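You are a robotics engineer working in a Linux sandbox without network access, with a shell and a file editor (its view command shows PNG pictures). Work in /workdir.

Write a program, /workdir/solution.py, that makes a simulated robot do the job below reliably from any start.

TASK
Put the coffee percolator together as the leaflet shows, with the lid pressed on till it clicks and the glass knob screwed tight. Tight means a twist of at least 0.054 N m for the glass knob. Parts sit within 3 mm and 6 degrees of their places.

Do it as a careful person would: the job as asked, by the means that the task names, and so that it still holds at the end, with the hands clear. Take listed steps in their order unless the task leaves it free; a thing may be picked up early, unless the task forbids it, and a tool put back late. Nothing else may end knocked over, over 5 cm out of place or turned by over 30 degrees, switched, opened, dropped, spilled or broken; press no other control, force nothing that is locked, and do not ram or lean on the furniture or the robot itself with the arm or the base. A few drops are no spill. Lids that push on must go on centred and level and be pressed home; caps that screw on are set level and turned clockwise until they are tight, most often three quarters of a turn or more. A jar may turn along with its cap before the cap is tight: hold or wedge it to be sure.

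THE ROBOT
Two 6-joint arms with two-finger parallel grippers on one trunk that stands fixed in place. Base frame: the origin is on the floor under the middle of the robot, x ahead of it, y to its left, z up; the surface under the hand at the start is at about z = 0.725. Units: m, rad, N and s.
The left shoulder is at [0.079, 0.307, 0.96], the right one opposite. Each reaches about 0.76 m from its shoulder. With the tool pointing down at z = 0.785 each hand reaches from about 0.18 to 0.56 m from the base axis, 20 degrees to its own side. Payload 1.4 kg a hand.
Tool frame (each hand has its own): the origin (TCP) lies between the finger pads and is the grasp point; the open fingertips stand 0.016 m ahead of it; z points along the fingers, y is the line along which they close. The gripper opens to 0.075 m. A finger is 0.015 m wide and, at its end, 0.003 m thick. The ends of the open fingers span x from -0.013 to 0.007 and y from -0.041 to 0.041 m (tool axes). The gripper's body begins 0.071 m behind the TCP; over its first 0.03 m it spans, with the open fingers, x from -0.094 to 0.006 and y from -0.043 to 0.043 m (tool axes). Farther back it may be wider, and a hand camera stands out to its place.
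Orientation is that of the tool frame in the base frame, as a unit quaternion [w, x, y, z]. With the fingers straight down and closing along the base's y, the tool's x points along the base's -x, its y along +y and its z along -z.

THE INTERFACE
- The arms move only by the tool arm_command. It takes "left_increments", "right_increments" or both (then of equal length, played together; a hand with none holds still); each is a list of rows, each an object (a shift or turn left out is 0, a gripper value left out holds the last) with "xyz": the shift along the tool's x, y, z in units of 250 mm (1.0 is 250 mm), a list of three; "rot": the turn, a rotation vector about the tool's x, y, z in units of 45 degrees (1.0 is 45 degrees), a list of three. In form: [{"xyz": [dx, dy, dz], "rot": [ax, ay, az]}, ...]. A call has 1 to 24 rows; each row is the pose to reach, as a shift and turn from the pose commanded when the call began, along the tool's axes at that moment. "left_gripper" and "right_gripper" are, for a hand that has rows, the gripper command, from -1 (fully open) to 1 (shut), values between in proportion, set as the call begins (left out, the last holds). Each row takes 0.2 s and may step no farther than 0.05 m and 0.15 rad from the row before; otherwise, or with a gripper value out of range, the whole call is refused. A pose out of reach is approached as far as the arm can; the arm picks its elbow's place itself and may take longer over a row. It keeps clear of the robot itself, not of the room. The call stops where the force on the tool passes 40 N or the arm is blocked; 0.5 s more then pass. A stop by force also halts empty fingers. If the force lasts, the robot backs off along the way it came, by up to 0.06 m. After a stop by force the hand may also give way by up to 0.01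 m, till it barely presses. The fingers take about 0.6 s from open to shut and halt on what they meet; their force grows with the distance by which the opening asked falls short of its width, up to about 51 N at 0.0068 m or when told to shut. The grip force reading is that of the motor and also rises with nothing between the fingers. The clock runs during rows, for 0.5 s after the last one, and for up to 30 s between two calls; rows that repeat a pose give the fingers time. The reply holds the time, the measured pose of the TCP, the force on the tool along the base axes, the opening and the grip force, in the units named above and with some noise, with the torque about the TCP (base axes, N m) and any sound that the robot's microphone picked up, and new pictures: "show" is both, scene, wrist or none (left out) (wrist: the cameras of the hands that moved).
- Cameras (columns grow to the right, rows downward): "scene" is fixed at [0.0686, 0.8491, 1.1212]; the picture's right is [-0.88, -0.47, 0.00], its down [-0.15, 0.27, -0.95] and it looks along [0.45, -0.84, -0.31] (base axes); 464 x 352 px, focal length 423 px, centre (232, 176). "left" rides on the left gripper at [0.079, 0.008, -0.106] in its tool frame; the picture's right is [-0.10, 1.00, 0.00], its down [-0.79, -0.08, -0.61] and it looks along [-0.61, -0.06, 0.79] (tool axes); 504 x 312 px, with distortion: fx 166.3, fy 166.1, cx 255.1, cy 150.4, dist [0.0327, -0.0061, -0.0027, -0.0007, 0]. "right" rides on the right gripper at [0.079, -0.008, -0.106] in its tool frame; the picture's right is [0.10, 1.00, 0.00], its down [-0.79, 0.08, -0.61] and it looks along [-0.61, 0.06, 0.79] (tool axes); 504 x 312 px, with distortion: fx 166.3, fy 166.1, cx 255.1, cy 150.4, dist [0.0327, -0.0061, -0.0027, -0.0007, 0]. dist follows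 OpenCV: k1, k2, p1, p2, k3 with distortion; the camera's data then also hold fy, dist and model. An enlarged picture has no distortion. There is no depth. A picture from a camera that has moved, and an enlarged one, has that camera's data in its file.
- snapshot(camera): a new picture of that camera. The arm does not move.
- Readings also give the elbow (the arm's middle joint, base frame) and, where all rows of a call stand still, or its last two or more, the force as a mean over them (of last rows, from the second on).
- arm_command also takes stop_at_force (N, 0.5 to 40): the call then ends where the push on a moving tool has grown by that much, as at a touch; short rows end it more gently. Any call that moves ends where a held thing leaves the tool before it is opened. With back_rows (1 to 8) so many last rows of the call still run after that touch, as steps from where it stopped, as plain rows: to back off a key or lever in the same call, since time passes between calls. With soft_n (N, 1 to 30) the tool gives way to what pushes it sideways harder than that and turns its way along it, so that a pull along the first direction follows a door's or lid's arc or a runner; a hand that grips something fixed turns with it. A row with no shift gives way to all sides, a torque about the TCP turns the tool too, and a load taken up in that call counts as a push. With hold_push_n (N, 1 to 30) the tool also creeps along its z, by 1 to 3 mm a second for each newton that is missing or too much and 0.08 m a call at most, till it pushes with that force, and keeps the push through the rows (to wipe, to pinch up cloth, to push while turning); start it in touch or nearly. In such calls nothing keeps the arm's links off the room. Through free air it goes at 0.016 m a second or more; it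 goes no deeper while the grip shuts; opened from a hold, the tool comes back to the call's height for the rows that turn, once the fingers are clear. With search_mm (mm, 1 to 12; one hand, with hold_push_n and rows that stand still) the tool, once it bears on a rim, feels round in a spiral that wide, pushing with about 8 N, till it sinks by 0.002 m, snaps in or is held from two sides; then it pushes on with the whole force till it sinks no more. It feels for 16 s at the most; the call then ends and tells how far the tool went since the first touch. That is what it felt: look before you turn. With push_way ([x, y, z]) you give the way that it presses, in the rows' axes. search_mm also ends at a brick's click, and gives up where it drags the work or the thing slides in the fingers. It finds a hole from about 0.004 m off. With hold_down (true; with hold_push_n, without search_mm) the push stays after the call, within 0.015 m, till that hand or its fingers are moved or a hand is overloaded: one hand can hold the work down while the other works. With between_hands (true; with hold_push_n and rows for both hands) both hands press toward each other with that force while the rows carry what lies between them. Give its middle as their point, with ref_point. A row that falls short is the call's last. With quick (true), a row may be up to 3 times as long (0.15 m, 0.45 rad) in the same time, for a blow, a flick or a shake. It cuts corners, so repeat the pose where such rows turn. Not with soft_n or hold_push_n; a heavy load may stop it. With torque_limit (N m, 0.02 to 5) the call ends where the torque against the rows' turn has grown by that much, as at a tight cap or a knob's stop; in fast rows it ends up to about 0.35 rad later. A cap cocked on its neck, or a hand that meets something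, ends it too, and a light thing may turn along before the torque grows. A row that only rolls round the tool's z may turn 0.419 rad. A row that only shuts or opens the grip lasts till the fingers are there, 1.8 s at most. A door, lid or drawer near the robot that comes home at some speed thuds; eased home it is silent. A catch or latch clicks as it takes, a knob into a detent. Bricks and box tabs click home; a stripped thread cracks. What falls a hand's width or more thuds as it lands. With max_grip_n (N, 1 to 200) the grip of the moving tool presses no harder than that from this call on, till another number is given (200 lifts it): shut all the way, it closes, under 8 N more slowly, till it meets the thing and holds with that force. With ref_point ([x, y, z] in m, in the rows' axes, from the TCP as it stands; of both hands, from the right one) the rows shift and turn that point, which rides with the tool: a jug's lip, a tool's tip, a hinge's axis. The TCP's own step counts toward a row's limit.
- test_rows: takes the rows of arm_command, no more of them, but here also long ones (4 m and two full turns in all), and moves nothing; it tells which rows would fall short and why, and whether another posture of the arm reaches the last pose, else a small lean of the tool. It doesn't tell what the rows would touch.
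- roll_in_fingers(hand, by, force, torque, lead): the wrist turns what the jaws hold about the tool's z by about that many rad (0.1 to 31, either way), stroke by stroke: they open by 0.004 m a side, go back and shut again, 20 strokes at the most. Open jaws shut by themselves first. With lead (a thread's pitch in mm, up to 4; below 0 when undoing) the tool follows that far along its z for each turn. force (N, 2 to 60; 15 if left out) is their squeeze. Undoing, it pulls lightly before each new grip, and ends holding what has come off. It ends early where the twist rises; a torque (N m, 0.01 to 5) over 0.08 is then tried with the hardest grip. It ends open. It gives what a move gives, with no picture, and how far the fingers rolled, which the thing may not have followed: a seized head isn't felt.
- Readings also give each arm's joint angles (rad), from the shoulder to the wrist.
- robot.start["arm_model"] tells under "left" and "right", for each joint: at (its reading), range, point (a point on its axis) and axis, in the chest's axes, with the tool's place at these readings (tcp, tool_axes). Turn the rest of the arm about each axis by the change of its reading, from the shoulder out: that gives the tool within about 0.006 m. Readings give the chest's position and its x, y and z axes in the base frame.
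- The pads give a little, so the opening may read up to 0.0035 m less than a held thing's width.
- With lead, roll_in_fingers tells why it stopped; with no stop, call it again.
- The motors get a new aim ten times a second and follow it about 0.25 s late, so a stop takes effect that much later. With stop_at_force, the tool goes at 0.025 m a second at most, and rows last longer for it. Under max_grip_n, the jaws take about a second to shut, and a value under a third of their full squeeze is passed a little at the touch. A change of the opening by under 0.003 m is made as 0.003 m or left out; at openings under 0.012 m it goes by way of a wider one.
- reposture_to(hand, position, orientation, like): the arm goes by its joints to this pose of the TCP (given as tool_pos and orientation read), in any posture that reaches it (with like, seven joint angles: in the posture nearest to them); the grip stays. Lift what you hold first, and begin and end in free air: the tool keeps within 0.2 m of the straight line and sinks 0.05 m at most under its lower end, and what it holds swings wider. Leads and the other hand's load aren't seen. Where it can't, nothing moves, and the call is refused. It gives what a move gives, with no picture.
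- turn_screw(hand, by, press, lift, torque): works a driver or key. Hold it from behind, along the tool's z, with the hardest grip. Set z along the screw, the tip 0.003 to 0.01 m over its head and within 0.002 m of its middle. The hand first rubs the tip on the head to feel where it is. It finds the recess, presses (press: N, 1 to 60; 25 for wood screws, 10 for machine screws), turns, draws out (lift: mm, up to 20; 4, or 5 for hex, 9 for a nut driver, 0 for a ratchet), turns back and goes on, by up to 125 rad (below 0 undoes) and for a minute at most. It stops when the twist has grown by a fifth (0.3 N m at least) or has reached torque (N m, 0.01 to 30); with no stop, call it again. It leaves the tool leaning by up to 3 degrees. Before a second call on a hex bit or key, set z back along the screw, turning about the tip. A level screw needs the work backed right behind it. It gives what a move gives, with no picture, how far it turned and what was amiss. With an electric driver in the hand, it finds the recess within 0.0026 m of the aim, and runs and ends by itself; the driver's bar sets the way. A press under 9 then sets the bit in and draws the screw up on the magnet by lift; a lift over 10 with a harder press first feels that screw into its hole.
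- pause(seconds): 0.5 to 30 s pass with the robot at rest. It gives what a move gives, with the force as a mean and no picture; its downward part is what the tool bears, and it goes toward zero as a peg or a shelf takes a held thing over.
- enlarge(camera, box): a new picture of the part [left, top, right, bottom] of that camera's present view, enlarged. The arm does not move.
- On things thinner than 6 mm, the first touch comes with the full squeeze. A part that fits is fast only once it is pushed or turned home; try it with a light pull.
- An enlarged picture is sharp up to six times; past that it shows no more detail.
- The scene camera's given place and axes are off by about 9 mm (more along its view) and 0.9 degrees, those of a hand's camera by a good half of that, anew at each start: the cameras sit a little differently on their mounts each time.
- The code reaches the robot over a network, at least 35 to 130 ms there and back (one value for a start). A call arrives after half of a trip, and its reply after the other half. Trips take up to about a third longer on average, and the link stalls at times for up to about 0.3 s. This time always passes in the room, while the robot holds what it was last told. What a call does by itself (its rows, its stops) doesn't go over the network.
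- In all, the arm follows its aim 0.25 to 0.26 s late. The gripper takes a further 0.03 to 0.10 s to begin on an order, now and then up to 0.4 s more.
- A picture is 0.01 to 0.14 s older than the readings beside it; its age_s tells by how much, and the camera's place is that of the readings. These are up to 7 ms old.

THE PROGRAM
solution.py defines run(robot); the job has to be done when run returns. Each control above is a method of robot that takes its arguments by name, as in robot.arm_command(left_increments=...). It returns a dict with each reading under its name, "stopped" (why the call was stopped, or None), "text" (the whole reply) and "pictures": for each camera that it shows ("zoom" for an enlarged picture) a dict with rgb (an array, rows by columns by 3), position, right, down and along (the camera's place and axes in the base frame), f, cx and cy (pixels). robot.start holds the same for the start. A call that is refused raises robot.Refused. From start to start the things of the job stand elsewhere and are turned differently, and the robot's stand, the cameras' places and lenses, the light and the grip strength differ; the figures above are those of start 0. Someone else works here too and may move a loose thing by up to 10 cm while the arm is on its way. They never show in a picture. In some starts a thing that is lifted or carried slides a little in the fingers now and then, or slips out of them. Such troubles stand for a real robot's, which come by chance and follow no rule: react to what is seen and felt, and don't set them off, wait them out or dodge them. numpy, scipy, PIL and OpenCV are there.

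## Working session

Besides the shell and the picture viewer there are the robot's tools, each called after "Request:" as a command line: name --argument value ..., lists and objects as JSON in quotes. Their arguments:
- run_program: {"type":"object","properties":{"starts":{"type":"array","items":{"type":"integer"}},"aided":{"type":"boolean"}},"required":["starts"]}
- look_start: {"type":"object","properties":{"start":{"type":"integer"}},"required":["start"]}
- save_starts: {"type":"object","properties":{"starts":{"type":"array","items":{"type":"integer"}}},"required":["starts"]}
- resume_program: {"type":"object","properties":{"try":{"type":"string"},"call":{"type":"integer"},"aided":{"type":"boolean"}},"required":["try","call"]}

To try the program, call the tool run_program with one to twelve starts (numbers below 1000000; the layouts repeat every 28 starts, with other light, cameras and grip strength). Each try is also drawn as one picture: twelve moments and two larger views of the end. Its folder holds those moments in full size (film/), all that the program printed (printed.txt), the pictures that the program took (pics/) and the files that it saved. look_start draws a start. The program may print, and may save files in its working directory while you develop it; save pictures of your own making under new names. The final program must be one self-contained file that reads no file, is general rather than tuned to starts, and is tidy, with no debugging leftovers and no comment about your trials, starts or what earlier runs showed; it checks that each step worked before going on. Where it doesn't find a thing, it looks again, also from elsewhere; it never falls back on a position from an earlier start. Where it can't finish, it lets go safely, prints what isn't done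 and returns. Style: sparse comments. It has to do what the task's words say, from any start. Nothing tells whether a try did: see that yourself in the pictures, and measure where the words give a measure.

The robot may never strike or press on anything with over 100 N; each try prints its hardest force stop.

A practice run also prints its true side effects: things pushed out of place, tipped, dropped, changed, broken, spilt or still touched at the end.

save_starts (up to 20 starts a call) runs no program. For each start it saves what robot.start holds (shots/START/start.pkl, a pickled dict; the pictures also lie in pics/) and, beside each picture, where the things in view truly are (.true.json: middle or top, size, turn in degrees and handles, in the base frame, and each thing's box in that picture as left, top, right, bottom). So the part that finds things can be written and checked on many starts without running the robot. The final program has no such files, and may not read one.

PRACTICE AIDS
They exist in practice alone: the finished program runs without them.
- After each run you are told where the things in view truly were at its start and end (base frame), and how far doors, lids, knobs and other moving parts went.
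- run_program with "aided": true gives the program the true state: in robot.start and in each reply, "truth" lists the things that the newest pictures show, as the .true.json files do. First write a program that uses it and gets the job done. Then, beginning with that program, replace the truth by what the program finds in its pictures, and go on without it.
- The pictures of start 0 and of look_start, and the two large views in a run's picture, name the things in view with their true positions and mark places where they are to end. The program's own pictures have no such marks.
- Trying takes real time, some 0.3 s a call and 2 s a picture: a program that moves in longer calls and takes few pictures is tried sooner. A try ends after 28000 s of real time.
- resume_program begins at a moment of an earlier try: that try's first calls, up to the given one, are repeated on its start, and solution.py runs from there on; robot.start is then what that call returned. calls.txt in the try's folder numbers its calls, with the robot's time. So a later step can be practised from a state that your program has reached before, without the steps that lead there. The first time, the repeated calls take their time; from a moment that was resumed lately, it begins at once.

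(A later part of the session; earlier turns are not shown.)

```bash
cd /workdir; cat src/e_world.py src/f_find.py
```

```text
# ---------------------------------------------------------------- the table top

def signed_distance(mask):
    mask = mask.astype(np.uint8)
    return cv2.distanceTransform(mask, cv2.DIST_L2, 5) - cv2.distanceTransform(1 - mask, cv2.DIST_L2, 5)


def blobs(mask, least):
    count, labels, stats, _ = cv2.connectedComponentsWithStats(mask.astype(np.uint8))
    return [labels == k for k in np.argsort(-stats[1:, 4]) + 1 if stats[k, 4] >= least]


def opened(mask, size):
    return cv2.morphologyEx(mask.astype(np.uint8), cv2.MORPH_OPEN, cv2.getStructuringElement(cv2.MORPH_ELLIPSE, (size, size))) > 0


class Table:
    """What lies on the table, seen from above."""

    def __init__(self, views):
        self.map = Map((0.16, -0.56), (0.94, 0.72), 2 * MM)
        self.tones, self.seen = self.map.mosaic(views)
        red, green, blue = np.moveaxis(cv2.GaussianBlur(self.tones, (0, 0), 1), 2, 0)
        bright = green > np.median(green[self.seen]) - 0.7
        boards = np.zeros(red.shape, np.uint8)
        for blob in blobs(opened((np.minimum(green, blue) - red > 0.12) & bright, 7), 4000):
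            corners = cv2.boxPoints(cv2.minAreaRect(cv2.findNonZero(blob.astype(np.uint8))))
            cv2.fillConvexPoly(boards, np.round(corners).astype(np.int32), 1)
        self.on_board = signed_distance(boards) * self.map.step
        beakers = opened((green - blue > 0.75) | ((green - blue > 0.2) & (green - red > 0.12)), 9)
        self.beakers = beakers & (self.on_board < -0.02) & (self.map.xy[..., 1] < -0.25)
        self.off_beakers = -signed_distance(self.beakers) * self.map.step
        cv2.fillConvexPoly(boards, cv2.convexHull(cv2.findNonZero(boards)), 1)
        self.among_boards = signed_distance(boards) * self.map.step
        looks = np.dstack([red - green, green - blue, 0.3 * green])
        wood = norm(looks - np.median(looks[self.seen & (np.abs(self.among_boards + 0.03) < 0.02)], 0)) < 0.13
        top = blobs(opened(wood & self.seen, 5) | (self.among_boards > -6 * MM), 0)[0].astype(np.uint8)
        cv2.fillConvexPoly(top, cv2.convexHull(cv2.findNonZero(top)), 1)
        self.top = np.logical_or.accumulate(top) & self.seen

    def height(self, points, room=0.0):
        return np.where(self.map.pick(self.on_board, points) > -room, BOARD, TABLE)

    def rest(self, body):
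        """The height of what this body rests on."""
        inside = self.map.pick(self.on_board, body.middle)
        if body.shape is STEM and body.lying:
            return float(self.height(body.p))
        if abs(inside) > body.shape.radius + 6 * MM or (abs(inside) > 6 * MM and not 4 < body.tilt < 45):
            return BOARD if inside > 0 else TABLE
        return TABLE if 4 < body.tilt < 45 or body.lowest < (TABLE + BOARD) / 2 else BOARD

    def clearance(self, points, radii, boards=True):
        over_beakers = np.maximum(self.map.pick(self.off_beakers, points), points[..., 2] - TABLE - 0.095)
        return np.minimum(points[..., 2] - (self.height(points, radii + 3 * MM) if boards else TABLE), over_beakers) - radii


def hand_balls(gap):
    """Balls that cover the hand: their middles in the tool frame, and their radii."""
    balls = [(0.097, 0, -0.128, 0.022), (-0.044, 0, -0.18, 0.045), (-0.044, 0, -0.25, 0.045), (0.04, 0, -0.125, 0.025)]
    balls += [(x, y, z, 0.028) for x in (-0.068, -0.02) for y in (-0.022, 0.022) for z in (-0.09, -0.13)]
    for z in MM * np.array([16, 12, 7, 0, -8, -17, -28, -40, -52]):
        far, near, thick = (np.interp(-z, -FINGER[:, 0], FINGER[:, k]) for k in (1, 2, 3))
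        r = thick / 2
        for x in np.linspace(far + r, near - r, int((near - far) / (thick + 3 * MM)) + 2):
            balls += [(x, side * (gap / 2 + r), min(z, TIP[2] - r), r) for side in (-1, 1)]
    balls = np.array(balls)
    return balls[:, :3], balls[:, 3]


def carried(poses, points):
    return poses.p[..., None, :] + points @ np.swapaxes(poses.R, -1, -2)


def gap_to(body, points, radii):
    return (body.distance(points) - radii).min(-1)


class World:
    """Where things are, and which poses of a hand are free."""

    def __init__(self):
        self.table = None
        self.bodies = {}
        self.fitted = []
        self.fittings = np.zeros((0, 4))  # balls on the pot's handle and spout, about its foot

    @property
    def pot(self):
        return self.bodies[POT]

    def move_pot(self, by):
        for shape in {POT, *self.fitted} & set(self.bodies):
            self.bodies[shape] = self.bodies[shape].shifted(by)

    def in_pot(self, point):
        return norm((point - self.pot.p)[:2]) < POT.radius

    def find_handle(self, views):
        """The handle is the dark bar that stands off the pot; the spout is opposite."""
        ways = np.radians(np.arange(0, 360, 4))
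        points = self.pot.p + level(ways)[:, None] * HANDLE[:, :1] + UP * HANDLE[:, 1:]
        total = count = 0
        for view in views:
            uv = view.project(points)
            rays = points[:, :, None] + unit(view.p - points)[:, :, None] * np.arange(0, 0.15, 0.01)[:, None]
            seen = (sample(view.unblocked(), uv, cv2.INTER_NEAREST) > 0) & (Body(COVERED, self.pot.p).distance(rays) > 0).all(2)
            total = total + seen * (sample(view.tones(1), uv).max(2) - np.median(view.tones(1)))
            count = count + seen
        way = ways[np.argmin(total.sum(1) / (count.sum(1) + 3))]
        self.fittings = np.array([[*(r * level(way) + z * UP), 0.013] for r, z in (*HANDLE, *SPOUT)])
        return way

    def seat(self, shape, over=0.0):
        return Body(shape, self.pot.at(SEAT[shape] + over))

    def around(self, shape):
        return [body for other, body in self.bodies.items() if other is not shape]

    def clearance(self, arm, points, radii, but=None, both=True):
        """For each set of balls, how far it stays from all things above the table."""
        free = np.full(points.shape[:-2], 0.1)
        for body in self.around(but):
            near = norm(points - body.middle).min(-1) < body.shape.radius + body.shape.height / 2 + 0.08
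            if near.any():
                free[near] = np.minimum(free[near], gap_to(body, points[near], radii))
        balls = self.fittings + np.r_[self.pot.p, 0] if POT in self.bodies else []
        if both:
            coarse = np.array([[-0.01, 0, -0.025], [-0.03, 0, -0.1], [0.08, 0, -0.125], [-0.044, 0, -0.22]])
            balls = [*balls, *np.c_[carried(arm.other.pose(), coarse), [0.05, 0.075, 0.04, 0.06]]]
        for *middle, radius in balls:
            free = np.minimum(free, (norm(points - middle) - radii).min(-1) - radius)
        return free

    def rate(self, arm, poses, gap, body=None, least=5 * MM, back=0.04):
        """The cost of each pose, infinite where the hand can't be or can't get there; body is the part between its fingers."""
        away = shifted(poses, back * retreat(poses))
        q = arm.calibration.joints(poses)
        margin = np.minimum(joint_margin(q), joint_margin(arm.calibration.joints(away)))
        cost = 0.25 * q[:, 5] ** 2 + 1.5 * (q[:, 4] - np.pi / 2) ** 2 + 3 * np.maximum(0.3 - margin, 0)
        cost += 40 * poses.R[:, 2, 1] ** 2 * bool(body and body.lying)
        cost[(margin < 0.03) | (poses.R[:, 2, 2] > -0.2)] = np.inf
        middles, radii = hand_balls(gap)
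        for stage in ("table", "part", "things"):
            open_ = np.isfinite(cost)
            points = carried(Pose(poses.p[open_], poses.R[open_]), middles)
            if not open_.any():
                break
            if stage == "table":
                free = (self.table.clearance(points, radii, not body or body.shape is not DISC) - 0.3 * np.maximum(radii - 3 * MM, 0)).min(-1)
                cost[open_] += np.where(free < MM, np.inf, 0)
            elif stage == "part" and body and not arm.held:
                cost[open_] += np.where(gap_to(body, points, radii) < 0.7 * MM, np.inf, 0)
            elif stage == "things":
                free = self.clearance(arm, points, radii, body and body.shape, both=False)
                cost[open_] += np.where(free < least, np.inf, 100 * np.maximum(4 * least - free, 0))
        return cost

    def route(self, arm, goal, but=None):
        """Joint angles that lead clear of everything to this pose."""
        middles, radii = hand_balls(arm.gap())
        if arm.held:
            extra = np.vstack([arm.held.hull()[::2], np.linspace(arm.held.p, arm.held.top, 12)])
            middles, radii = np.vstack([middles, extra]), np.r_[radii, np.full(len(extra), 3 * MM)]

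        def free(path):
            poses = [compose(arm.calibration.local, forward(arm.hand, q + arm.calibration.error(q))) for q in path]
            points = carried(Pose(np.array([p.p for p in poses]), np.array([p.R for p in poses])), middles)
            return np.minimum(self.clearance(arm, points, radii, but), self.table.clearance(points, radii).min(-1))

        def raised(pose):
            steps = [[arm.calibration.joints(pose)]]
            for rise in (0.03, 0.07, 0.12, 0.17, 0.23):
                inward = np.arange(0, 0.25, 0.01)[:, None] * -level(heading(arm.hand, pose.p))
                q = arm.calibration.joints(Pose(pose.p + rise * UP + inward, np.tile(pose.R, (len(inward), 1, 1))))
                if (joint_margin(q) > 0.04).any():
                    steps.append(steps[-1] + [q[np.argmax(joint_margin(q) > 0.04)]])
            return steps

        ups, downs = raised(arm.pose()), raised(goal)
        ends = free([ups[0][0], downs[0][0]])
        best, best_slack = None, -np.inf
        for up, down in sorted(((u, d) for u in ups for d in downs), key=lambda pair: len(pair[0]) + len(pair[1])):
            stops = up + down[::-1]
            path = [q for a, b in zip(stops, stops[1:]) for q in arm.joint_path(a, b)]
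            fine = np.vstack([np.linspace(a, b, 3, endpoint=False) for a, b in zip(stops[:1] + path, path)])
            moved = [np.abs(fine - end).max(1) for end in (stops[0], stops[-1])]
            need = np.minimum(0.02, np.minimum(*(end - 2 * MM + 0.03 * d for end, d in zip(ends, moved))))
            slack = (free(fine) - need).min()
            if slack > best_slack:
                best, best_slack = path, slack
            if slack >= 0:
                break
        if best_slack < -8 * MM:
            raise Trouble("no clear way for the hand")
        return best

    def viewpoint(self, arm, point, distance, slant, but=None, ahead=(10, 16, 22), turned=0.0):
        """A pose whose camera sees this point from about this distance and angle to the vertical, and its cost."""
        ways, pitches, aheads = combinations(np.radians(np.arange(-100, 101, 20)), np.arange(-10, 61, 5), ahead)
        R = tool_axes(heading(arm.hand, point) + ways, pitches)
        rays = (R @ np.stack([-np.sin(np.radians(aheads)), 0 * aheads, np.cos(np.radians(aheads))], -1)[..., None])[..., 0]
        poses = Pose(point - distance * rays - R @ arm.calibration.mount().p, R)
        cost = self.rate(arm, poses, OPEN, least=0.02, back=0) + ((pitches + aheads - slant) / 12) ** 2 + 0.5 * (ways - turned) ** 2
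        sight = point - rays[:, None] * np.linspace(0.03, distance, 30)[:, None]
        cost += 20 * (self.clearance(arm, sight, 0.0, but, both=False) < 0.012) * (but is not POT)
        k = np.argmin(cost)
        return Pose(poses.p[k], poses.R[k]), cost[k]


def retreat(pose):
    return unit(UP - 0.6 * pose.R[..., 2])


# ---------------------------------------------------------------- choosing grips and regrips

LEANS = np.arange(-180, 180, 5)


def axes_about(axis, y):
    x = unit(np.cross(y, axis))
    return np.stack([x, np.cross(axis, x), axis], -1)


def holding(shape, grip, lean):
    """The part in the tool frame when it is taken at this grip, the tool leaning so from the part's axis."""
    height, _, depth = shape.grips[grip]
    axis = tool_axes(0.0, lean)[2]
    return Body(shape, TIP + [1.3 * MM - 0.25 * depth, 0, -depth] - height * axis, axis)


def poses_for(held, body, step=15):
    """The tool poses, all round the body's axis, that bring what is held to it."""
    side = np.cross(UP, body.axis) if norm(body.axis[:2]) > 1e-6 else np.array([0, 1.0, 0])
    spins = turn(np.outer(np.radians(np.arange(0, 360, step)), UP))
    R = axes_about(body.axis, side) @ spins @ axes_about(held.axis, np.array([0, 1.0, 0])).T
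    return Pose(body.p - R @ held.p, R)


def opening(shape, grip):
    return shape.grips[grip, 1] + 0.014


class Planner:
    """Finds the cheapest chain of grips and put-downs that ends with the left hand ready to fit a part."""

    def __init__(self, world, arms):
        self.world, self.arms = world, arms

    def costs(self, arm, body, back=0.04):
        """For each grip and lean, the cost of the best way to hold this body."""
        shape, costs = body.shape, []
        for grip in range(len(shape.grips)):
            options = [poses_for(holding(shape, grip, lean), body) for lean in LEANS]
            poses = Pose(*(np.concatenate(column) for column in zip(*options)))
            cost = self.world.rate(arm, poses, opening(shape, grip), body, back=back)
            costs.append(cost.reshape(len(LEANS), -1).min(1) + 0.5 * grip)
        return np.array(costs)

    def fitting_costs(self, shape):
        arm = self.arms["left"]
        costs = self.costs(arm, self.world.seat(shape, STAGE[shape] - SEAT[shape]), back=0.0)
        costs[1 if shape is STEM else 2:] = np.inf
        return costs + np.where(np.abs(LEANS - 22) < 20, ((LEANS - 20) / 5) ** 2, np.inf)

    def spots(self, shape, lying):
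        """Free flat places for a put-down, the handiest first."""
        table = self.world.table
        points = table.map.points(TABLE)[::8, ::8].reshape(-1, 3)
        points[:, 2] = table.height(points)
        size = shape.radius + 0.012
        flat = np.minimum(table.map.pick(table.among_boards, points), np.abs(table.map.pick(table.on_board, points))) > size
        points = points[flat]
        free = self.world.clearance(self.arms["left"], points[:, None] + [[0, 0, 0.005], [0, 0, 0.1]], 0.0, shape, both=False)
        reach = [norm((points - SHOULDER[hand])[:, :2]) for hand in HANDS]
        cost = 30 * np.maximum(shape.radius + 0.07 - free, 0) + 8 * np.maximum(reach[0] - 0.42, 0) + 10 * np.maximum(0.3 - reach[0], 0)
        cost += 8 * np.maximum(reach[1] - 0.48, 0) * (shape is not STEM) + 1e3 * (free < shape.radius + 0.02)
        return [points[k] for k in peaks(-cost, points, 0.06, 2 if lying else 5) if cost[k] < 1e3]

    def rests(self, shape, lying):
        if not lying:
            return [Body(shape, spot) for spot in self.spots(shape, lying)]
        bodies = []
        for spot in self.spots(shape, lying):
            for way in np.radians(np.arange(0, 360, 30)):
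                body = laid(shape, spot, way)
                body = body.set_on(self.world.table.height(body.p))
                line = np.linspace(body.p, body.top, 12)
                if (self.world.table.map.pick(self.world.table.among_boards, line).min() > 0.01
                        and self.world.clearance(self.arms["left"], line[None], shape.radius, shape, both=False)[0] > 0.02):
                    bodies.append(body)
        return bodies

    def plan(self, body):
        """The arm, grip and lean to take this body with, and where to put it down (None: fit it now)."""
        shape = body.shape
        ends = [body, flipped(body)] if shape is SPRING and body.lying else [body]
        goal = {"left": self.fitting_costs(shape), "right": np.inf}
        places, tables = list(ends), [{hand: self.costs(arm, end) for hand, arm in self.arms.items()} for end in ends]
        for lying in (None, False, True):
            if lying is not None:
                rests = self.rests(shape, lying)
                places += rests
                tables += [{hand: self.costs(arm, rest) for hand, arm in self.arms.items()} for rest in rests]
            slack = SLACK.get(shape, 0) // 5
            loose = [{hand: np.min([np.roll(c, k, 1) + abs(k) for k in range(-slack, slack + 1)], 0) for hand, c in t.items()} for t in tables]
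            rest_cost = np.array([np.min(t["left"] + goal["left"]) for t in tables])
            for _ in range(3):
                onward = {hand: np.min([np.full_like(goal["left"], np.inf)] + [t[hand] + c + REGRIP for t, c in zip(loose, rest_cost)][len(ends):], 0)
                          for hand in HANDS}
                rest_cost = np.minimum(rest_cost, [min(np.min(t[hand] + onward[hand]) for hand in HANDS) for t in tables])
            if rest_cost[:len(ends)].min() < (REGRIP if lying is None else 4 * REGRIP if not lying else np.inf):
                break
        else:
            raise Trouble(f"no grip on the {shape.name}")
        first = int(np.argmin(rest_cost[:len(ends)]))
        options = [(tables[first]["left"] + goal["left"], "left", None)]
        options += [(tables[first][hand] + loose[k][hand] + rest_cost[k] + REGRIP, hand, places[k])
                    for k in range(len(ends), len(places)) for hand in HANDS]
        cost, hand, place = min(options, key=lambda option: option[0].min())
        grip, lean = np.unravel_index(cost.argmin(), cost.shape)
        return ends[first], self.arms[hand], grip, LEANS[lean], place

    def way_out(self, arm):
        """A place where this hand can put down what it holds, upright if that can be."""
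        shape = arm.held.shape
        for lying in (False, True):
            for place in self.rests(shape, lying):
                if np.isfinite(self.world.rate(arm, poses_for(arm.held, place), arm.gap() + 0.009, place)).any():
                    return place
        raise Trouble(f"there is no place for the {shape.name}")


REGRIP = 6.0


def flipped(body):
    return Body(body.shape, body.top, -body.axis, body.score)


def laid(shape, middle, way):
    """A part on its side, its top pointing this way."""
    axis = level(way) - UP * (0.145 if shape is STEM else 0)
    return Body(shape, middle - unit(axis) * shape.height / 2, axis).set_on(middle[2])


# ---------------------------------------------------------------- finding the parts

def plane_edges(grid, views, z):
    """The views' edge directions, laid onto a level plane."""
    total, count = 0, 10
    for view in views:
        rgb, seen = grid.lay(view, z)
        distance = norm(grid.points(z) - view.p)
        weight = seen * (distance < 0.55) / distance ** 2
        total = total + directions(cv2.GaussianBlur(log_tones(rgb), (0, 0), 1), 1) * weight[..., None]
        count = count + weight
    return (total / count[..., None]).astype(np.float32)


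def rings(field, radius):
    """How well a circle of this radius (in cells) lies on edges."""
    y, x = np.mgrid[-32:33, -32:33]
    d = np.hypot(x, y) + 1e-6
    band = np.exp(-((d - radius) / 1.2) ** 2)
    band /= band.sum() * d * d
    return cv2.filter2D(field[..., 0], -1, band * (x * x - y * y)) + cv2.filter2D(field[..., 1], -1, band * 2 * x * y)


def pale_spots(grid, views, sizes):
    """For each size (core and surround, in cells): how far a spot is greyer, lighter or darker than all round it."""
    totals, count = [0] * len(sizes), 30
    for view in views:
        rgb, seen = grid.lay(view, TABLE + 0.017)
        distance = norm(grid.points(TABLE) - view.p)
        weight = cv2.erode(seen.astype(np.uint8), np.ones((9, 9), np.uint8)) * (distance < 0.55) / distance ** 4
        tones = log_tones(cv2.medianBlur(rgb, 5))
        for k, (core, surround) in enumerate(sizes):
            circle = cv2.circle(np.zeros((2 * surround + 1,) * 2, np.uint8), (surround, surround), surround, 1)
            for layer, share in ((tones.min(2) - tones.max(2), 1), (tones.mean(2), 0.3), (-tones.mean(2), 0.3)):
                excess = cv2.GaussianBlur(layer, (0, 0), core) - cv2.dilate(cv2.blur(layer, (3, 3)), circle)
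                totals[k] = totals[k] + share * weight * np.clip(excess, 0, 0.3)
        count = count + weight
    return [cv2.GaussianBlur(total / count, (0, 0), 1.5) for total in totals]


def likelihoods(grid, views):
    """A map for each part, in the order in which they are best told from the rest."""
    high, middle, low = (plane_edges(grid, views, TABLE + z) for z in (0.135, 0.045, 0.013))
    stem, knob, spring = pale_spots(grid, views, [(4, 20), (3, 16), (1.5, 10)])
    cells = MM / grid.step
    return {POT: rings(high, 46.6 * cells), BASKET: rings(middle, 35 * cells), LID: rings(low, 49.5 * cells),
            DISC: rings(low, 28.4 * cells) + rings(low, 12 * cells), PLATE: rings(low, 37.4 * cells),
            STEM: rings(low, 24 * cells) + 2 * stem, KNOB: knob - 0.4 * spring, SPRING: spring}


def resting(lead, table):
    """The ways in which a part may rest near this lead, in families of like poses."""
    shape, centre = lead.shape, lead.p if lead.shape is STEM else lead.middle
    spot = np.r_[centre[:2], table.height(centre)]
    upright = Body(shape, spot)
    if shape is STEM:
        lying = [laid(shape, spot, way) for way in np.radians(np.arange(0, 360, 6))]
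        lying = [body.shifted((spot - body.p) * [1, 1, 0]) for body in lying]
        return [[body for body in (upright, *lying) if not lead.score or angle(body.axis, lead.axis) < 25] or [lead]]
    if shape is SPRING:
        return [[upright], [laid(shape, spot, way) for way in np.radians(np.arange(0, 180, 15))]]
    if shape is KNOB:
        return [[upright], [flipped(upright)], [laid(shape, spot, way) for way in np.radians(np.arange(0, 360, 20))]]
    return [[upright] + [Body(shape, spot + 2 * MM * UP, UP + 0.2 * level(way)) for way in np.arange(6) * np.pi / 3]]


def best_views(views, point, count):
    def worth(view):
        uv = view.project(point + 0.03 * level(np.arange(4) * np.pi / 2))
        return (sample(view.unblocked(), uv[None], cv2.INTER_NEAREST) > 0).all() / norm(view.p - point)
    return sorted(views, key=worth)[-count:]


def find_leads(world, views):
    """For each loose part, the bodies that may be it, likeliest first; the first goes into the world."""
    table, leads = world.table, {}
    points = table.map.points(TABLE).reshape(-1, 3)
    points[:, 2] = table.height(points)
    allowed = (table.top & (table.among_boards > -0.16) & (table.off_beakers > 0.02)).ravel()
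    layers = {shape: np.where(allowed, layer.ravel(), -1) for shape, layer in likelihoods(table.map, views).items()
              if shape not in world.fitted}
    world.bodies = {shape: body for shape, body in world.bodies.items() if shape is POT or shape in world.fitted}
    shape = COVERED if LID in world.fitted else POT
    pots = [Body(shape, np.r_[points[k, :2], TABLE]) for k in peaks(layers.pop(POT), points, 0.025, 2)]
    pot = max((locate([body], best_views(views, body.top, 4), Doubt(8 * MM, 0.1, 0.1 * MM)) for body in pots), key=lambda body: body.score)
    if POT in world.bodies:
        world.move_pot((pot.p - world.pot.p) * [1, 1, 0])
    else:
        world.bodies[POT] = Body(POT, np.r_[pot.p[:2], TABLE])
    for shape, scores in layers.items():
        for body in world.around(shape):
            for point in np.linspace(body.p, body.top, 6):
                scores[norm((points - point)[:, :2]) < body.shape.radius + 8 * MM] = -1
        bodies = [Body(shape, points[k]) for k in peaks(scores, points, 0.025, 4)]
        if shape is STEM:
            bodies = [locate(resting(body, table)[0], best_views(views, body.p, 2), Doubt(0.012, 3, 2 * MM), world.around(shape), 2)
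                      for body in bodies]
            bodies.sort(key=lambda body: -body.score)
        leads[shape], world.bodies[shape] = bodies, bodies[0]
    return leads
```

```bash
cd /workdir; cat src/g_hands.py src/h_job.py src/i_run.py
```

```text
# ---------------------------------------------------------------- handling

def bring(pose, here, there):
    """The tool pose that keeps the same hold on a body after it has gone from here to there."""
    R = swing(here.axis, there.axis)
    return Pose(there.p + R @ (pose.p - here.p), R @ pose.R)


def note(*words):
    pass


class Hands:
    """Finding, taking and putting down the loose parts."""

    def __init__(self, robot):
        self.rig = Rig(robot)
        self.left, self.right = self.arms = tuple(self.rig.arms.values())
        self.world = World()
        self.planner = Planner(self.world, self.rig.arms)
        self.leads, self.rounds = {}, 0

    def photograph(self):
        """A round of pictures of the table, each round from slightly other places."""
        views, swerve = [], 7 * np.sin(2.2 * self.rounds)
        self.rounds += 1
        for reach, bearing, *rest in SURVEY:
            self.rig.move_both({arm: survey_pose(arm.hand, reach, bearing + swerve, *rest) for arm in self.arms})
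            views += [arm.snapshot() for arm in self.arms]
        return views

    def calibrate(self):
        fingers = {arm: [] for arm in self.arms}
        for k, (place, gap) in enumerate(((6, 0.03), (0, 0.06), (2, 0.04), (7, 0.05))):
            self.rig.move_both({arm: survey_pose(arm.hand, *SURVEY[place]) for arm in self.arms})
            for arm in self.arms:
                arm.grip(gap)
                tips = np.array([[0, side * arm.gap() / 2, z] for side in (-1, 1) for z in (0.016, -0.005)])
                fingers[arm].append(arm.zoom(carried(arm.pose(), tips), 0.02))
                arm.grip(OPEN)
            if k and min([calibrate_mount(fingers[arm], arm.calibration) for arm in self.arms]) > 0.5:
                break
        views = []
        for _ in range(3):
            views += self.photograph()
            misfit = calibrate(views, [arm.calibration for arm in self.arms])
            note('calibration', k, misfit)
            if misfit < 2.5 * MM:
                break
        self.take_stock(views[-2 * len(SURVEY):])

    def take_stock(self, views):
        self.world.table = Table(views)
        self.leads = find_leads(self.world, views)
        self.world.find_handle(views)
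        note('stock', views)

    def look_around(self):
        for arm in self.arms:
            self.park(arm)
            arm.grip(OPEN)
        self.take_stock(self.photograph())

    def travel(self, arm, goal, but=None):
        path = self.world.route(arm, goal, but)
        arm.follow(path + path[-1:])

    def park(self, arm):
        goal = survey_pose(arm.hand, *PARK)
        if norm(arm.pose().p - goal.p) > 0.03:
            self.travel(arm, goal)
        arm.calibration.local = STILL

    def best_pose(self, arm, held, bodies, gap, back=0.04):
        options = [poses_for(held, body, 5 if body.lying else 15) for body in bodies]
        costs = [self.world.rate(arm, poses, gap, body, back=back) + angle(body.axis, bodies[0].axis) / 5
                 for poses, body in zip(options, bodies)]
        k, j = np.unravel_index(np.argmin(costs), np.shape(costs))
        if not np.isfinite(costs[k][j]):
            raise Trouble(f"there is no free pose for the {held.shape.name}")
        return Pose(options[k].p[j], options[k].R[j])

    def ground(self, arm, view, body):
        """A loose part rests on the table, which tells how high the hand truly is."""
        rest = body.set_on(self.world.table.rest(body))
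        arm.correct(view, Pose(rest.p - body.p, np.eye(3)))
        self.world.bodies[body.shape] = rest
        return rest

    def examine(self, lead):
        """Look closely at a place where a part may be. Returns the best fit there."""
        shape, totals, body = lead.shape, 0, lead
        self.world.bodies[shape] = lead
        looks = ((15, 0.0), (40, 0.8)) if shape in (SPRING, KNOB) else ((38, 0.0),)
        for k, (slant, turned) in enumerate(looks):
            points = {arm: self.world.viewpoint(arm, body.middle, 0.17 + shape.height / 2, slant, shape, turned=turned)
                      for arm in (self.arms if k == 0 else [arm])}
            arm = min(points, key=lambda arm: points[arm][1] - 1.5 * (arm is self.left))
            if not np.isfinite(points[arm][1]):
                return Body(shape, lead.p, lead.axis)
            self.park(arm.other)
            self.travel(arm, points[arm][0])
            arm.grip(OPEN)
            families = resting(body, self.world.table)
            view = arm.zoom(body.hull(), 0.028)
            fits = [locate(family, [view], Doubt(0.017, 7, 4 * MM, 2), self.world.around(shape)) for family in families]
            totals = totals + np.array([fit.score for fit in fits])
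            body = fits[totals.argmax()]
            note('examine', arm.hand, view, body, lead, np.round([fit.score for fit in fits], 2))
        body.score = totals.max() / len(looks)
        return self.ground(arm, view, body) if body.score > SEEN else body

    def inspect(self, shape, count):
        """Find a part at one of its likeliest places."""
        fits = []
        for lead in self.leads[shape][:count]:
            fits.append(self.examine(lead))
            if fits[-1].score > 0.62:
                break
        body = self.world.bodies[shape] = max(fits, key=lambda fit: fit.score)
        if body.score < SEEN:
            raise Trouble(f"the {shape.name} is not where it was seen")
        return body

    def pick(self, arm, body, grip, lean):
        shape = body.shape
        in_pot = self.world.in_pot(body.middle)
        held, gap = holding(shape, grip, lean), opening(shape, grip)
        pose = self.best_pose(arm, held, [body], gap)
        away = UP if in_pot else retreat(pose)
        self.park(arm.other)
        self.travel(arm, shifted(pose, 0.045 * away))
        arm.grip(gap)
        for back, shift in ((0.045, 0.018), (0.015, 3 * MM)):
            arm.settle(shifted(pose, back * away), 1.5 * MM)
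            view = arm.zoom(body.hull(), 1.3 * shift)
            seen = locate([body], [view], Doubt(shift, 7 if body.lying else 3, 3 * MM, 2), self.world.around(shape))
            note('sight', arm.hand, view, seen, body)
            if seen.score < SEEN - 0.05:
                raise Trouble(f"the {shape.name} is not where it was seen")
            seen = seen if in_pot else self.ground(arm, view, seen)
            pose, body = bring(pose, body, seen), seen
        arm.settle(pose, step=4 * MM)
        arm.grip(0)
        note('gripped', arm.gap(), (arm.pose().p - pose.p) * 1000)
        if abs(arm.gap() - shape.grips[grip, 1] + MM) > 3 * MM:
            raise Trouble(f"the grip on the {shape.name} missed")
        arm.held = held
        self.world.bodies.pop(shape, None)
        lift = max((self.world.pot.p - body.p)[2] + STAGE[shape], 0.01) if in_pot else 0.04
        arm.move(shifted(pose, lift * away), 8 * MM)
        self.check_hold(arm)

    def check_hold(self, arm, views=None, shift=4 * MM, tilt=6):
        """Measure how the part lies in the fingers."""
        guess = arm.load()
        if arm.gap() < 4 * MM:
            raise Trouble(f"the {guess.shape.name} slipped out of the fingers")
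        views = views or [arm.zoom(guess.hull(), 8 * MM)]
        tool, others = views[0].tool, self.world.around(guess.shape)
        body = locate([guess], views, Doubt(shift, tilt, MM, 2, tool.R[:, 1]), others)
        if body.score < 0.5:
            swung = [guess.moved(about(tool.p + tool.R @ TIP * 0.7, tool.R[:, 1] * np.radians(a))) for a in range(-40, 41, 10)]
            other = locate(swung, views, Doubt(6 * MM, 6, MM, 2, tool.R[:, 1]), others)
            body = other if other.score > body.score + 0.08 else body
        note('held', arm.hand, views, body, guess)
        if body.score < 0.3:
            raise Trouble(f"the {guess.shape.name} is not in the fingers as it was")
        arm.held = body.moved(invert(tool))

    def release(self, arm):
        body, pose = arm.load(), arm.pose()
        arm.held = None
        self.world.bodies[body.shape] = body
        self.withdraw(arm, pose)

    def withdraw(self, arm, pose):
        """Open the fingers a little and lift the hand clear."""
        arm.grip(min(arm.gap() + 0.009, OPEN))
        self.lift(arm, pose)

    def lift(self, arm, pose):
        if self.world.in_pot(pose.p):
            arm.move(shifted(pose, max(self.world.pot.p[2] + 0.2 - pose.p[2], 0.03) * UP), 8 * MM)
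        elif pose.p[2] < TABLE + 0.17:
            arm.move(shifted(pose, 0.04 * retreat(pose)), 8 * MM)

    def put_down(self, arm, place):
        shape = place.shape
        leaning = [Body(shape, place.p, place.axis + np.tan(np.radians(tilt)) * place.R @ level(way)).set_on(place.lowest)
                   for tilt in range(5, SLACK.get(shape, 0) + 6, 5) for way in np.arange(12) * np.pi / 6]
        pose = self.best_pose(arm, arm.held, [place] + leaning, arm.gap() + 0.009)
        goal = arm.held.moved(pose)
        self.park(arm.other)
        self.travel(arm, shifted(pose, 0.04 * retreat(pose)))
        self.check_hold(arm)
        pose = bring(pose, arm.held.moved(pose), goal)
        arm.settle(shifted(pose, 0.011 * UP), 2 * MM, 2, 8 * MM)
        arm.press(2, 8)
        note('put down', (arm.pose().p - pose.p) * 1000)
        self.release(arm)
        self.world.bodies[shape] = place

    def fetch(self, shape, count):
        """Get a part into the left hand, held the way it goes in."""
        body = self.inspect(shape, count)
        for _ in range(6):
            body, arm, grip, lean, place = self.planner.plan(body)
            note('plan', arm.hand, grip, lean, place and (place.p.round(3), place.axis.round(2)))
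            self.pick(arm, body, grip, lean)
            if not place:
                return
            self.put_down(arm, place)
            self.leads[shape] = [place]
            body = self.inspect(shape, 1)
        raise Trouble(f"the {shape.name} could not be brought upright")

    def empty_hands(self):
        """Set down what is still held, and lift the hands clear."""
        for arm in self.arms:
            if arm.held and arm.gap() > 4 * MM:
                self.lift(arm, arm.pose())
                self.put_down(arm, self.planner.way_out(arm))
            else:
                arm.held = None
                self.withdraw(arm, arm.pose())


# ---------------------------------------------------------------- assembly

class Job(Hands):
    def register(self, arm, also=(), shift=0.015):
        """A picture of the pot's mouth, which also tells exactly where this hand is beside the pot."""
        pot = self.world.pot
        rim = pot.at(POT.height) + 0.05 * level(np.arange(12) * np.pi / 6)
        view = arm.zoom(np.vstack([rim, rim - 0.02 * UP, pot.top, *also]), shift + 3 * MM)
        covers = self.world.around(POT) + ([self.left.load()] if self.left.held else [])
        seen = locate([pot], [view], Doubt(shift, 1 + 100 * shift, 0.4 * shift), covers)
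        note('pot', arm.hand, view, seen, pot)
        if seen.score < 0.38:
            raise Trouble("the pot is not where it was seen")
        if arm is self.left:
            self.world.move_pot((seen.top - pot.top) * [1, 1, 0])
        R = swing(seen.axis, UP)
        arm.correct(view, Pose(self.world.pot.top - R @ seen.top, R))
        return view

    def both_views(self, also=(), shift=5 * MM):
        """One picture from the working hand and one from the side."""
        views = [self.register(self.left, also, shift)]
        goal, _ = self.world.viewpoint(self.right, self.world.pot.at(0.15), 0.31, 64, POT, ahead=(14, 20), turned=0.15)
        if norm(self.right.pose().p - goal.p) > 0.05:
            self.travel(self.right, goal)
            self.right.grip(OPEN)
            shift = 0.02
        return views + [self.register(self.right, also, shift)]

    def find_stem(self, views, shift):
        guess = self.world.bodies[STEM]
        covers = self.world.around(STEM) + ([self.left.load()] if self.left.held else [])
        stem = locate([guess], views, Doubt(shift, 0.7 * shift / MM, MM), covers)
        note('stem', '', views, stem, guess)
        if stem.score > 0.35:
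            self.world.bodies[STEM] = stem

    def measure(self, shift=5 * MM):
        views = self.both_views([self.left.load().hull()], shift)
        self.check_hold(self.left, views, 3 * MM, 4)
        if self.left.held.shape in THREADED:
            self.find_stem(views, 0.8 * MM)

    def height(self):
        return (self.left.load().p - self.world.pot.p)[2]

    def stage(self, shape):
        """Hold the part over the pot and measure it from two sides."""
        arm = self.left
        pose = self.best_pose(arm, arm.held, [self.world.seat(shape, STAGE[shape] - SEAT[shape])], arm.gap(), back=0)
        self.travel(arm, pose)
        self.measure(0.018)

    def aim(self, height, tolerance=0.6 * MM):
        """Bring the held part upright over the stem's tip or the pot's middle, its foot at this height."""
        arm, shape = self.left, self.left.held.shape

        def target():
            centre = self.world.bodies[STEM].top if shape in THREADED else self.world.pot.p
            return np.r_[centre[:2], self.world.pot.p[2] + height]

        for k in range(7):
            foot = target() + (arm.load().p - target()) * (0.3 if k > 1 else 0)
            arm.settle(bring(arm.pose(), arm.load(), Body(shape, foot)), 0, 1 if k else 2, 0.01)
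            if shape is STEM:
                self.register(arm, shift=4 * MM)
            else:
                self.measure(4 * MM)
            miss = arm.load().p - target()
            note('aim', miss * 1000, arm.load().tilt)
            if norm(miss[:2]) < tolerance + 0.1 * MM * k and abs(miss[2]) < 2 * MM and arm.load().tilt < 1.5 + 0.2 * k:
                return
        if norm(miss[:2]) > 2.5 * MM:
            raise Trouble(f"the {shape.name} could not be centred")

    def lower(self, height, step=3 * MM):
        arm = self.left
        goal = shifted(arm.pose(), (height - self.height()) * UP)
        arm.move(goal, step)
        note('lower', height, (arm.pose().p - goal.p) * 1000, arm.reading('ft_force'))

    def enter(self, over, inside, limit):
        """Aim at one height and go down to another, until the part is seen to have got below the limit."""
        for _ in range(3):
            self.aim(over)
            self.lower(inside)
            self.measure()
            note('entered', self.height() * 1000, self.left.load().tilt)
            if self.height() < limit and self.left.load().tilt < 4:
                return
            self.lower(over + 3 * MM)
        raise Trouble(f"the {self.left.held.shape.name} does not go in")

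    def depth(self):
        """The lowest that the held part's foot can go while the opened fingers stay clear."""
        arm, shape = self.left, self.left.held.shape
        heights = SEAT[shape] + np.arange(0, 0.07, MM)
        middles, radii = hand_balls(arm.gap() + 0.009)
        points = carried(arm.pose(), middles) + (heights - self.height())[:, None, None] * UP
        free = np.min([gap_to(self.world.bodies[s], points, radii) for s in (POT, BASKET) if s in self.world.bodies
                       and (s is POT or s in self.world.fitted)], 0)
        return heights[np.argmax(free > 2 * MM)]

    def stand_stem(self):
        self.aim(0.09, 2 * MM)
        self.aim(0.018)
        self.lower(SEAT[STEM] + 2 * MM)
        self.left.press(2)

    def thread(self):
        """Pass the held part over the stem's tip and down to its seat."""
        seat, tip = SEAT[self.left.held.shape], SEAT[STEM] + STEM.height
        self.enter(tip + 4 * MM, tip - 9 * MM, tip - 5 * MM)
        depth = self.depth()
        note('depth', depth * 1000)
        self.lower(max(depth, seat + 3 * MM), 6 * MM)
        if depth < seat + 2 * MM:
            self.left.press(2)

    def press_lid(self):
        arm = self.left
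        self.enter(0.141, 0.133, 0.1362)
        arm.press(2)
        # The soft arm gives way outward under a push; leaning the push inward keeps the pot where it is.
        way = unit(-UP - 0.42 * level(heading("left", self.world.pot.p)))
        for force in (16, 21, 27):
            clicked = bool(arm.press(force, 14, way).get("heard"))
            note('click', force, clicked)
            if clicked:
                break
        arm.press(2, 20, way)
        return clicked

    def look_in_pot(self, shape):
        """The best fit of a part at or over its seat."""
        self.travel(self.left, self.world.viewpoint(self.left, self.world.pot.at(0.12), 0.21, 25, POT)[0])
        self.world.bodies.pop(shape, None)
        views = self.both_views([self.world.seat(shape).hull()], 0.012)
        guesses = [self.world.seat(shape, over) for over in np.arange(0, STAGE[shape] - SEAT[shape], 8 * MM)[:1 if shape is STEM else 9]]
        body = locate(guesses, views, Doubt(3 * MM if shape is STEM else 1.5 * MM, 3, 3 * MM), self.world.around(shape))
        note('seated', '', views, body, guesses[0])
        self.world.bodies[shape] = body
        if shape in THREADED:
            self.find_stem(views, 1.5 * MM)
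        return body

    def is_seated(self, body):
        off = body.middle - self.world.seat(body.shape).middle
        return norm(off[:2]) < 3 * MM and abs(off[2]) < (3 if body.shape is LID else 5) * MM and body.tilt < 6

    def install(self, shape, attempt):
        world = self.world
        stray = self.look_in_pot(shape) if self.over_pot else None
        self.over_pot = False
        if stray and stray.score > 0.5:
            if self.is_seated(stray):
                return
            self.pick(self.left, stray, 0, 20)
        else:
            self.fetch(shape, 1 + attempt)
        self.stage(shape)
        self.over_pot = True
        if shape is KNOB:
            self.enter(0.167, 0.159, 0.1618)
            return
        clicked = self.press_lid() if shape is LID else self.stand_stem() if shape is STEM else self.thread()
        note('foot', (self.left.load().p - world.pot.p) * 1000)
        self.release(self.left)
        body = self.look_in_pot(shape)
        if not clicked and (body.score > 0.5 or shape in (STEM, LID)) and not self.is_seated(body):
            raise Trouble(f"the {shape.name} is not in its place")

    def stroke_poses(self, held):
        """The tool poses of the handiest clockwise stroke on the knob."""
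        knob = self.world.seat(KNOB, 2 * MM)
        poses = poses_for(held, knob, 6)
        cost = self.world.rate(self.left, poses, 0.045, knob, back=0)
        start = np.argmin(np.sum([np.roll(cost, k) for k in range(11)], 0))
        return [Pose(poses.p[start - k], poses.R[start - k]) for k in range(11)]

    def twist(self, degrees):
        """Turn the gripped knob clockwise, bearing down on it to hold the pot. Returns the turn, and whether it got tight."""
        arm = self.left
        arm.move(shifted(arm.pose(), 5 * MM * unit(-UP - 0.42 * level(heading("left", self.world.pot.p)))))
        start = arm.pose()
        path = [arm.calibration.joints(compose(about(self.world.pot.p, -np.radians(a) * UP), start))
                for a in np.linspace(0, degrees, int(degrees / 6) + 2)[1:]]
        stopped = arm.command(arm.rows(path + path[-1:]), torque_limit=TORQUE)["stopped"]
        turned = -np.degrees(rotvec(arm.pose().R @ start.R.T)[2])
        note('twist', turned, stopped, arm.gap(), arm.reading('ft_force'), arm.reading('moment'))
        if stopped and "torque" not in stopped:
            raise Trouble("the hand was stopped on the knob")
        return turned, bool(stopped)

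    def screw_knob(self):
        arm, stops = self.left, 0
        poses = self.stroke_poses(holding(KNOB, 0, 20))
        if arm.held:
            arm.press(3)
            self.turned = self.twist(30)[0]
            arm.held = None
        else:
            self.travel(arm, shifted(poses[0], 0.04 * UP))
        for k in range(24):
            arm.grip(0.046)
            arm.move(poses[0])
            self.register(arm, shift=4 * MM)
            poses = self.stroke_poses(holding(KNOB, 0, 20))
            arm.settle(poses[0], 0.7 * MM, 3)
            arm.grip(0, 30)
            if abs(arm.gap() - 0.03) > 3 * MM:
                raise Trouble("the grip on the knob missed")
            turned, tight = self.twist(60)
            self.turned += turned
            stops = stops + 1 if tight and (not stops or turned < 15) else int(tight)
            if stops == 2:
                self.withdraw(arm, arm.pose())
                return
        raise Trouble("the knob does not get tight")

    def persist(self, step, *arguments):
        """Try a step until it works, taking stock after each failure."""
        for attempt in range(6):
            try:
                if attempt:
                    self.empty_hands()
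                    self.look_around()
                return step(*arguments, attempt)
            except Trouble as trouble:
                note('TROUBLE', trouble)
                last = trouble
        raise last

    def assemble(self):
        world = self.world
        self.calibrate()
        for shape in PARTS:
            note('=====', shape.name)
            self.over_pot = False
            self.persist(self.install, shape)
            if shape is KNOB:
                self.persist(lambda attempt: self.screw_knob())
            world.fitted.append(shape)
            if shape is LID:
                world.bodies = {s: body for s, body in world.bodies.items() if s not in world.fitted}
                world.bodies[POT] = Body(COVERED, world.pot.p)
            elif shape is not STEM:
                world.bodies[shape] = world.seat(shape)
            note('fitted', shape)
        for arm in self.arms:
            self.park(arm)


def run(robot):
    job = Job(robot)
    job.assemble()
```

```bash
cd /workdir; cat x_full.py x_run.py x_dev.py x_show.py
```

```text
from x_run import *
def run(robot):
    robot,J=begin(robot,3000)
    try: J.assemble(); builtins.print('done')
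    except Exception as e: print(traceback.format_exc()); builtins.print('FAILED',repr(e)[:150])
from x_data import *
import core,os,traceback
import builtins
def print(*a,**k):
    with open('notes.txt','a') as f: builtins.print(*a,file=f)
core.print=print
N=[0]; T0=time.time(); ROBOT=[None]; JOB=[None]
SHORT={v:k for k,v in SH.items()}; SHORT[COVERED]='pot'
def note(*w):
    r=ROBOT[0]; head=f'[{r.n} {time.time()-T0:.0f}s]'; J=JOB[0]; os.makedirs('ov',exist_ok=True)
    if len(w)>=5 and isinstance(w[3],Body):
        tag,hand,vs,b,g=w[:5]; vs=vs if isinstance(vs,list) else [vs]; N[0]+=1
        way=turn(UP*heading('left',b.p))
        print(head,f'#{N[0]}',tag,hand,SHORT[b.shape],'sc %.2f'%b.score,'d',((b.middle-g.middle)@way*1000).round(1),'da %.1f'%angle(b.axis,g.axis),'tilt %.1f'%b.tilt,*w[5:])
        for k,v in enumerate(vs): cv2.imwrite(f'ov/{N[0]:03d}{"ab"[k]}_{tag}.jpg',draw(v,[b]))
    elif w[0]=='stock':
        T=J.world.table; im=np.clip((np.exp(T.tones)-20),0,255); im=(255*(im/255)**.7*(.4+.6*T.top[...,None])).astype(np.uint8)
        uv=lambda p:tuple(((p[:2]-T.map.low)/T.map.step).astype(int)[::-1].tolist())
        for s,b in J.world.bodies.items():
            cv2.circle(im,uv(b.p),int(s.radius/.002)+2,(255,0,0),1); cv2.line(im,uv(b.p),uv(b.top),(255,0,0))
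        for f in J.world.fittings[:6]: cv2.circle(im,uv(J.world.pot.p+f[:3]),3,(0,0,255),1)
        N[0]+=1; cv2.imwrite(f'ov/{N[0]:03d}_stock.jpg',im[::-1,::-1,::-1])
        print(head,f'#{N[0]} stock',*[f'{SHORT[s]} {b.middle[:2].round(3)}'+(' t%.0f'%b.tilt if b.tilt>20 else '') for s,b in J.world.bodies.items()])
    elif w[0]=='fitted':
        if r.truth: tell(SHORT[w[1]])
    elif w[0]=='=====':
        print(head,*w); checkpoint(J,w[1].split()[-1])
    else: print(head,*[np.round(x,4) if isinstance(x,(float,np.ndarray)) else x for x in w])
core.note=note
def tell(n):
    r=ROBOT[0]; T=r.truth
    if NAMES[n] not in T: return
    a=T[NAMES[n]]; p=T[NAMES['pot']]
    print('   TRUTH',n,((np.array(a['centre'])-p['centre'])[:2]*1000-[3.6]*level(np.radians(p['yaw']))[:2]*-1).round(0),(np.array(a['foot_top_z'])-.725)*1000,'tilt',a['tilt'],'yaw',a['yaw'],'pot',p['centre'],p['yaw'],p['tilt'])
def begin(robot,limit=1500):
    ROBOT[0]=robot=Rec(robot,limit); JOB[0]=Job(robot); return robot,JOB[0]
import copyreg
def _shape(n): return getattr(core,n)
copyreg.pickle(Shape,lambda s:(_shape,(next(k for k,v in vars(core).items() if v is s),)))
def checkpoint(J,name,extra=None):
    r=J.rig.robot; J.rig.robot=None
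    pickle.dump((J,extra),open(f'ck_{name}.pkl','wb')); J.rig.robot=r
def restore(robot,path,limit=1500):
    ROBOT[0]=robot=Rec(robot,limit); J,extra=pickle.load(open(path,'rb')); J.rig.robot=robot; JOB[0]=J; return robot,J,extra
import sys,pickle,time,signal; sys.path.insert(0,'/workdir')
import numpy as np
np.set_printoptions(precision=4,suppress=True,linewidth=200)
class Rec:
    """wraps the robot, logs all calls to log.pkl (appending)"""
    def __init__(s,robot,limit=900):
        def boom(*a): raise SystemError('WATCHDOG')
        signal.signal(signal.SIGALRM,boom); signal.setitimer(signal.ITIMER_REAL,limit,5)
        s.r=robot; s.start=robot.start; s.Refused=robot.Refused; s.f=open('log.pkl','wb'); s.n=0; s.truth={}; s.tag=''
        s.put('start',{},robot.start)
    def put(s,n,k,r):
        for t in r.get('truth') or []: s.truth[t['name']]=t
        pickle.dump((n,k,dict(r),s.tag),s.f); s.f.flush()
    def __getattr__(s,n):
        def f(**k):
            r=getattr(s.r,n)(**k); s.n+=1; s.put(n,k,r); return r
        return f
def load(run):
    f=open(run+'/log.pkl','rb'); L=[]
    while True:
        try: L.append(pickle.load(f))
        except Exception: return L
NAMES={'pot':'percolator pot','stem':'pump stem','spring':'basket spring','basket':'grounds basket','disc':'filter disc','plate':'spreader plate','lid':'percolator lid','knob':'glass knob'}
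from x_dev import *
import sys
def show(run,a,b):
  L=load(run)
  for i in range(a,min(b,len(L))):
    n,k,r,t=L[i]; h='left' if 'left_increments' in k else 'right'
    if n=='arm_command': print(i,h,len(k[h+'_increments']),np.round(np.array(k[h+'_increments'][-1].get('xyz',[0]*3))*250,1),r.get(h+'_tool_pos'),r.get(h+'_ft_force'),r.get(h+'_finger_gap'),r.get(h+'_joint angles'),(r.get('stopped') or '')[:90],r.get('heard') or '')
if __name__=='__main__': show('runs/'+sys.argv[1],int(sys.argv[2]),int(sys.argv[3]))
```

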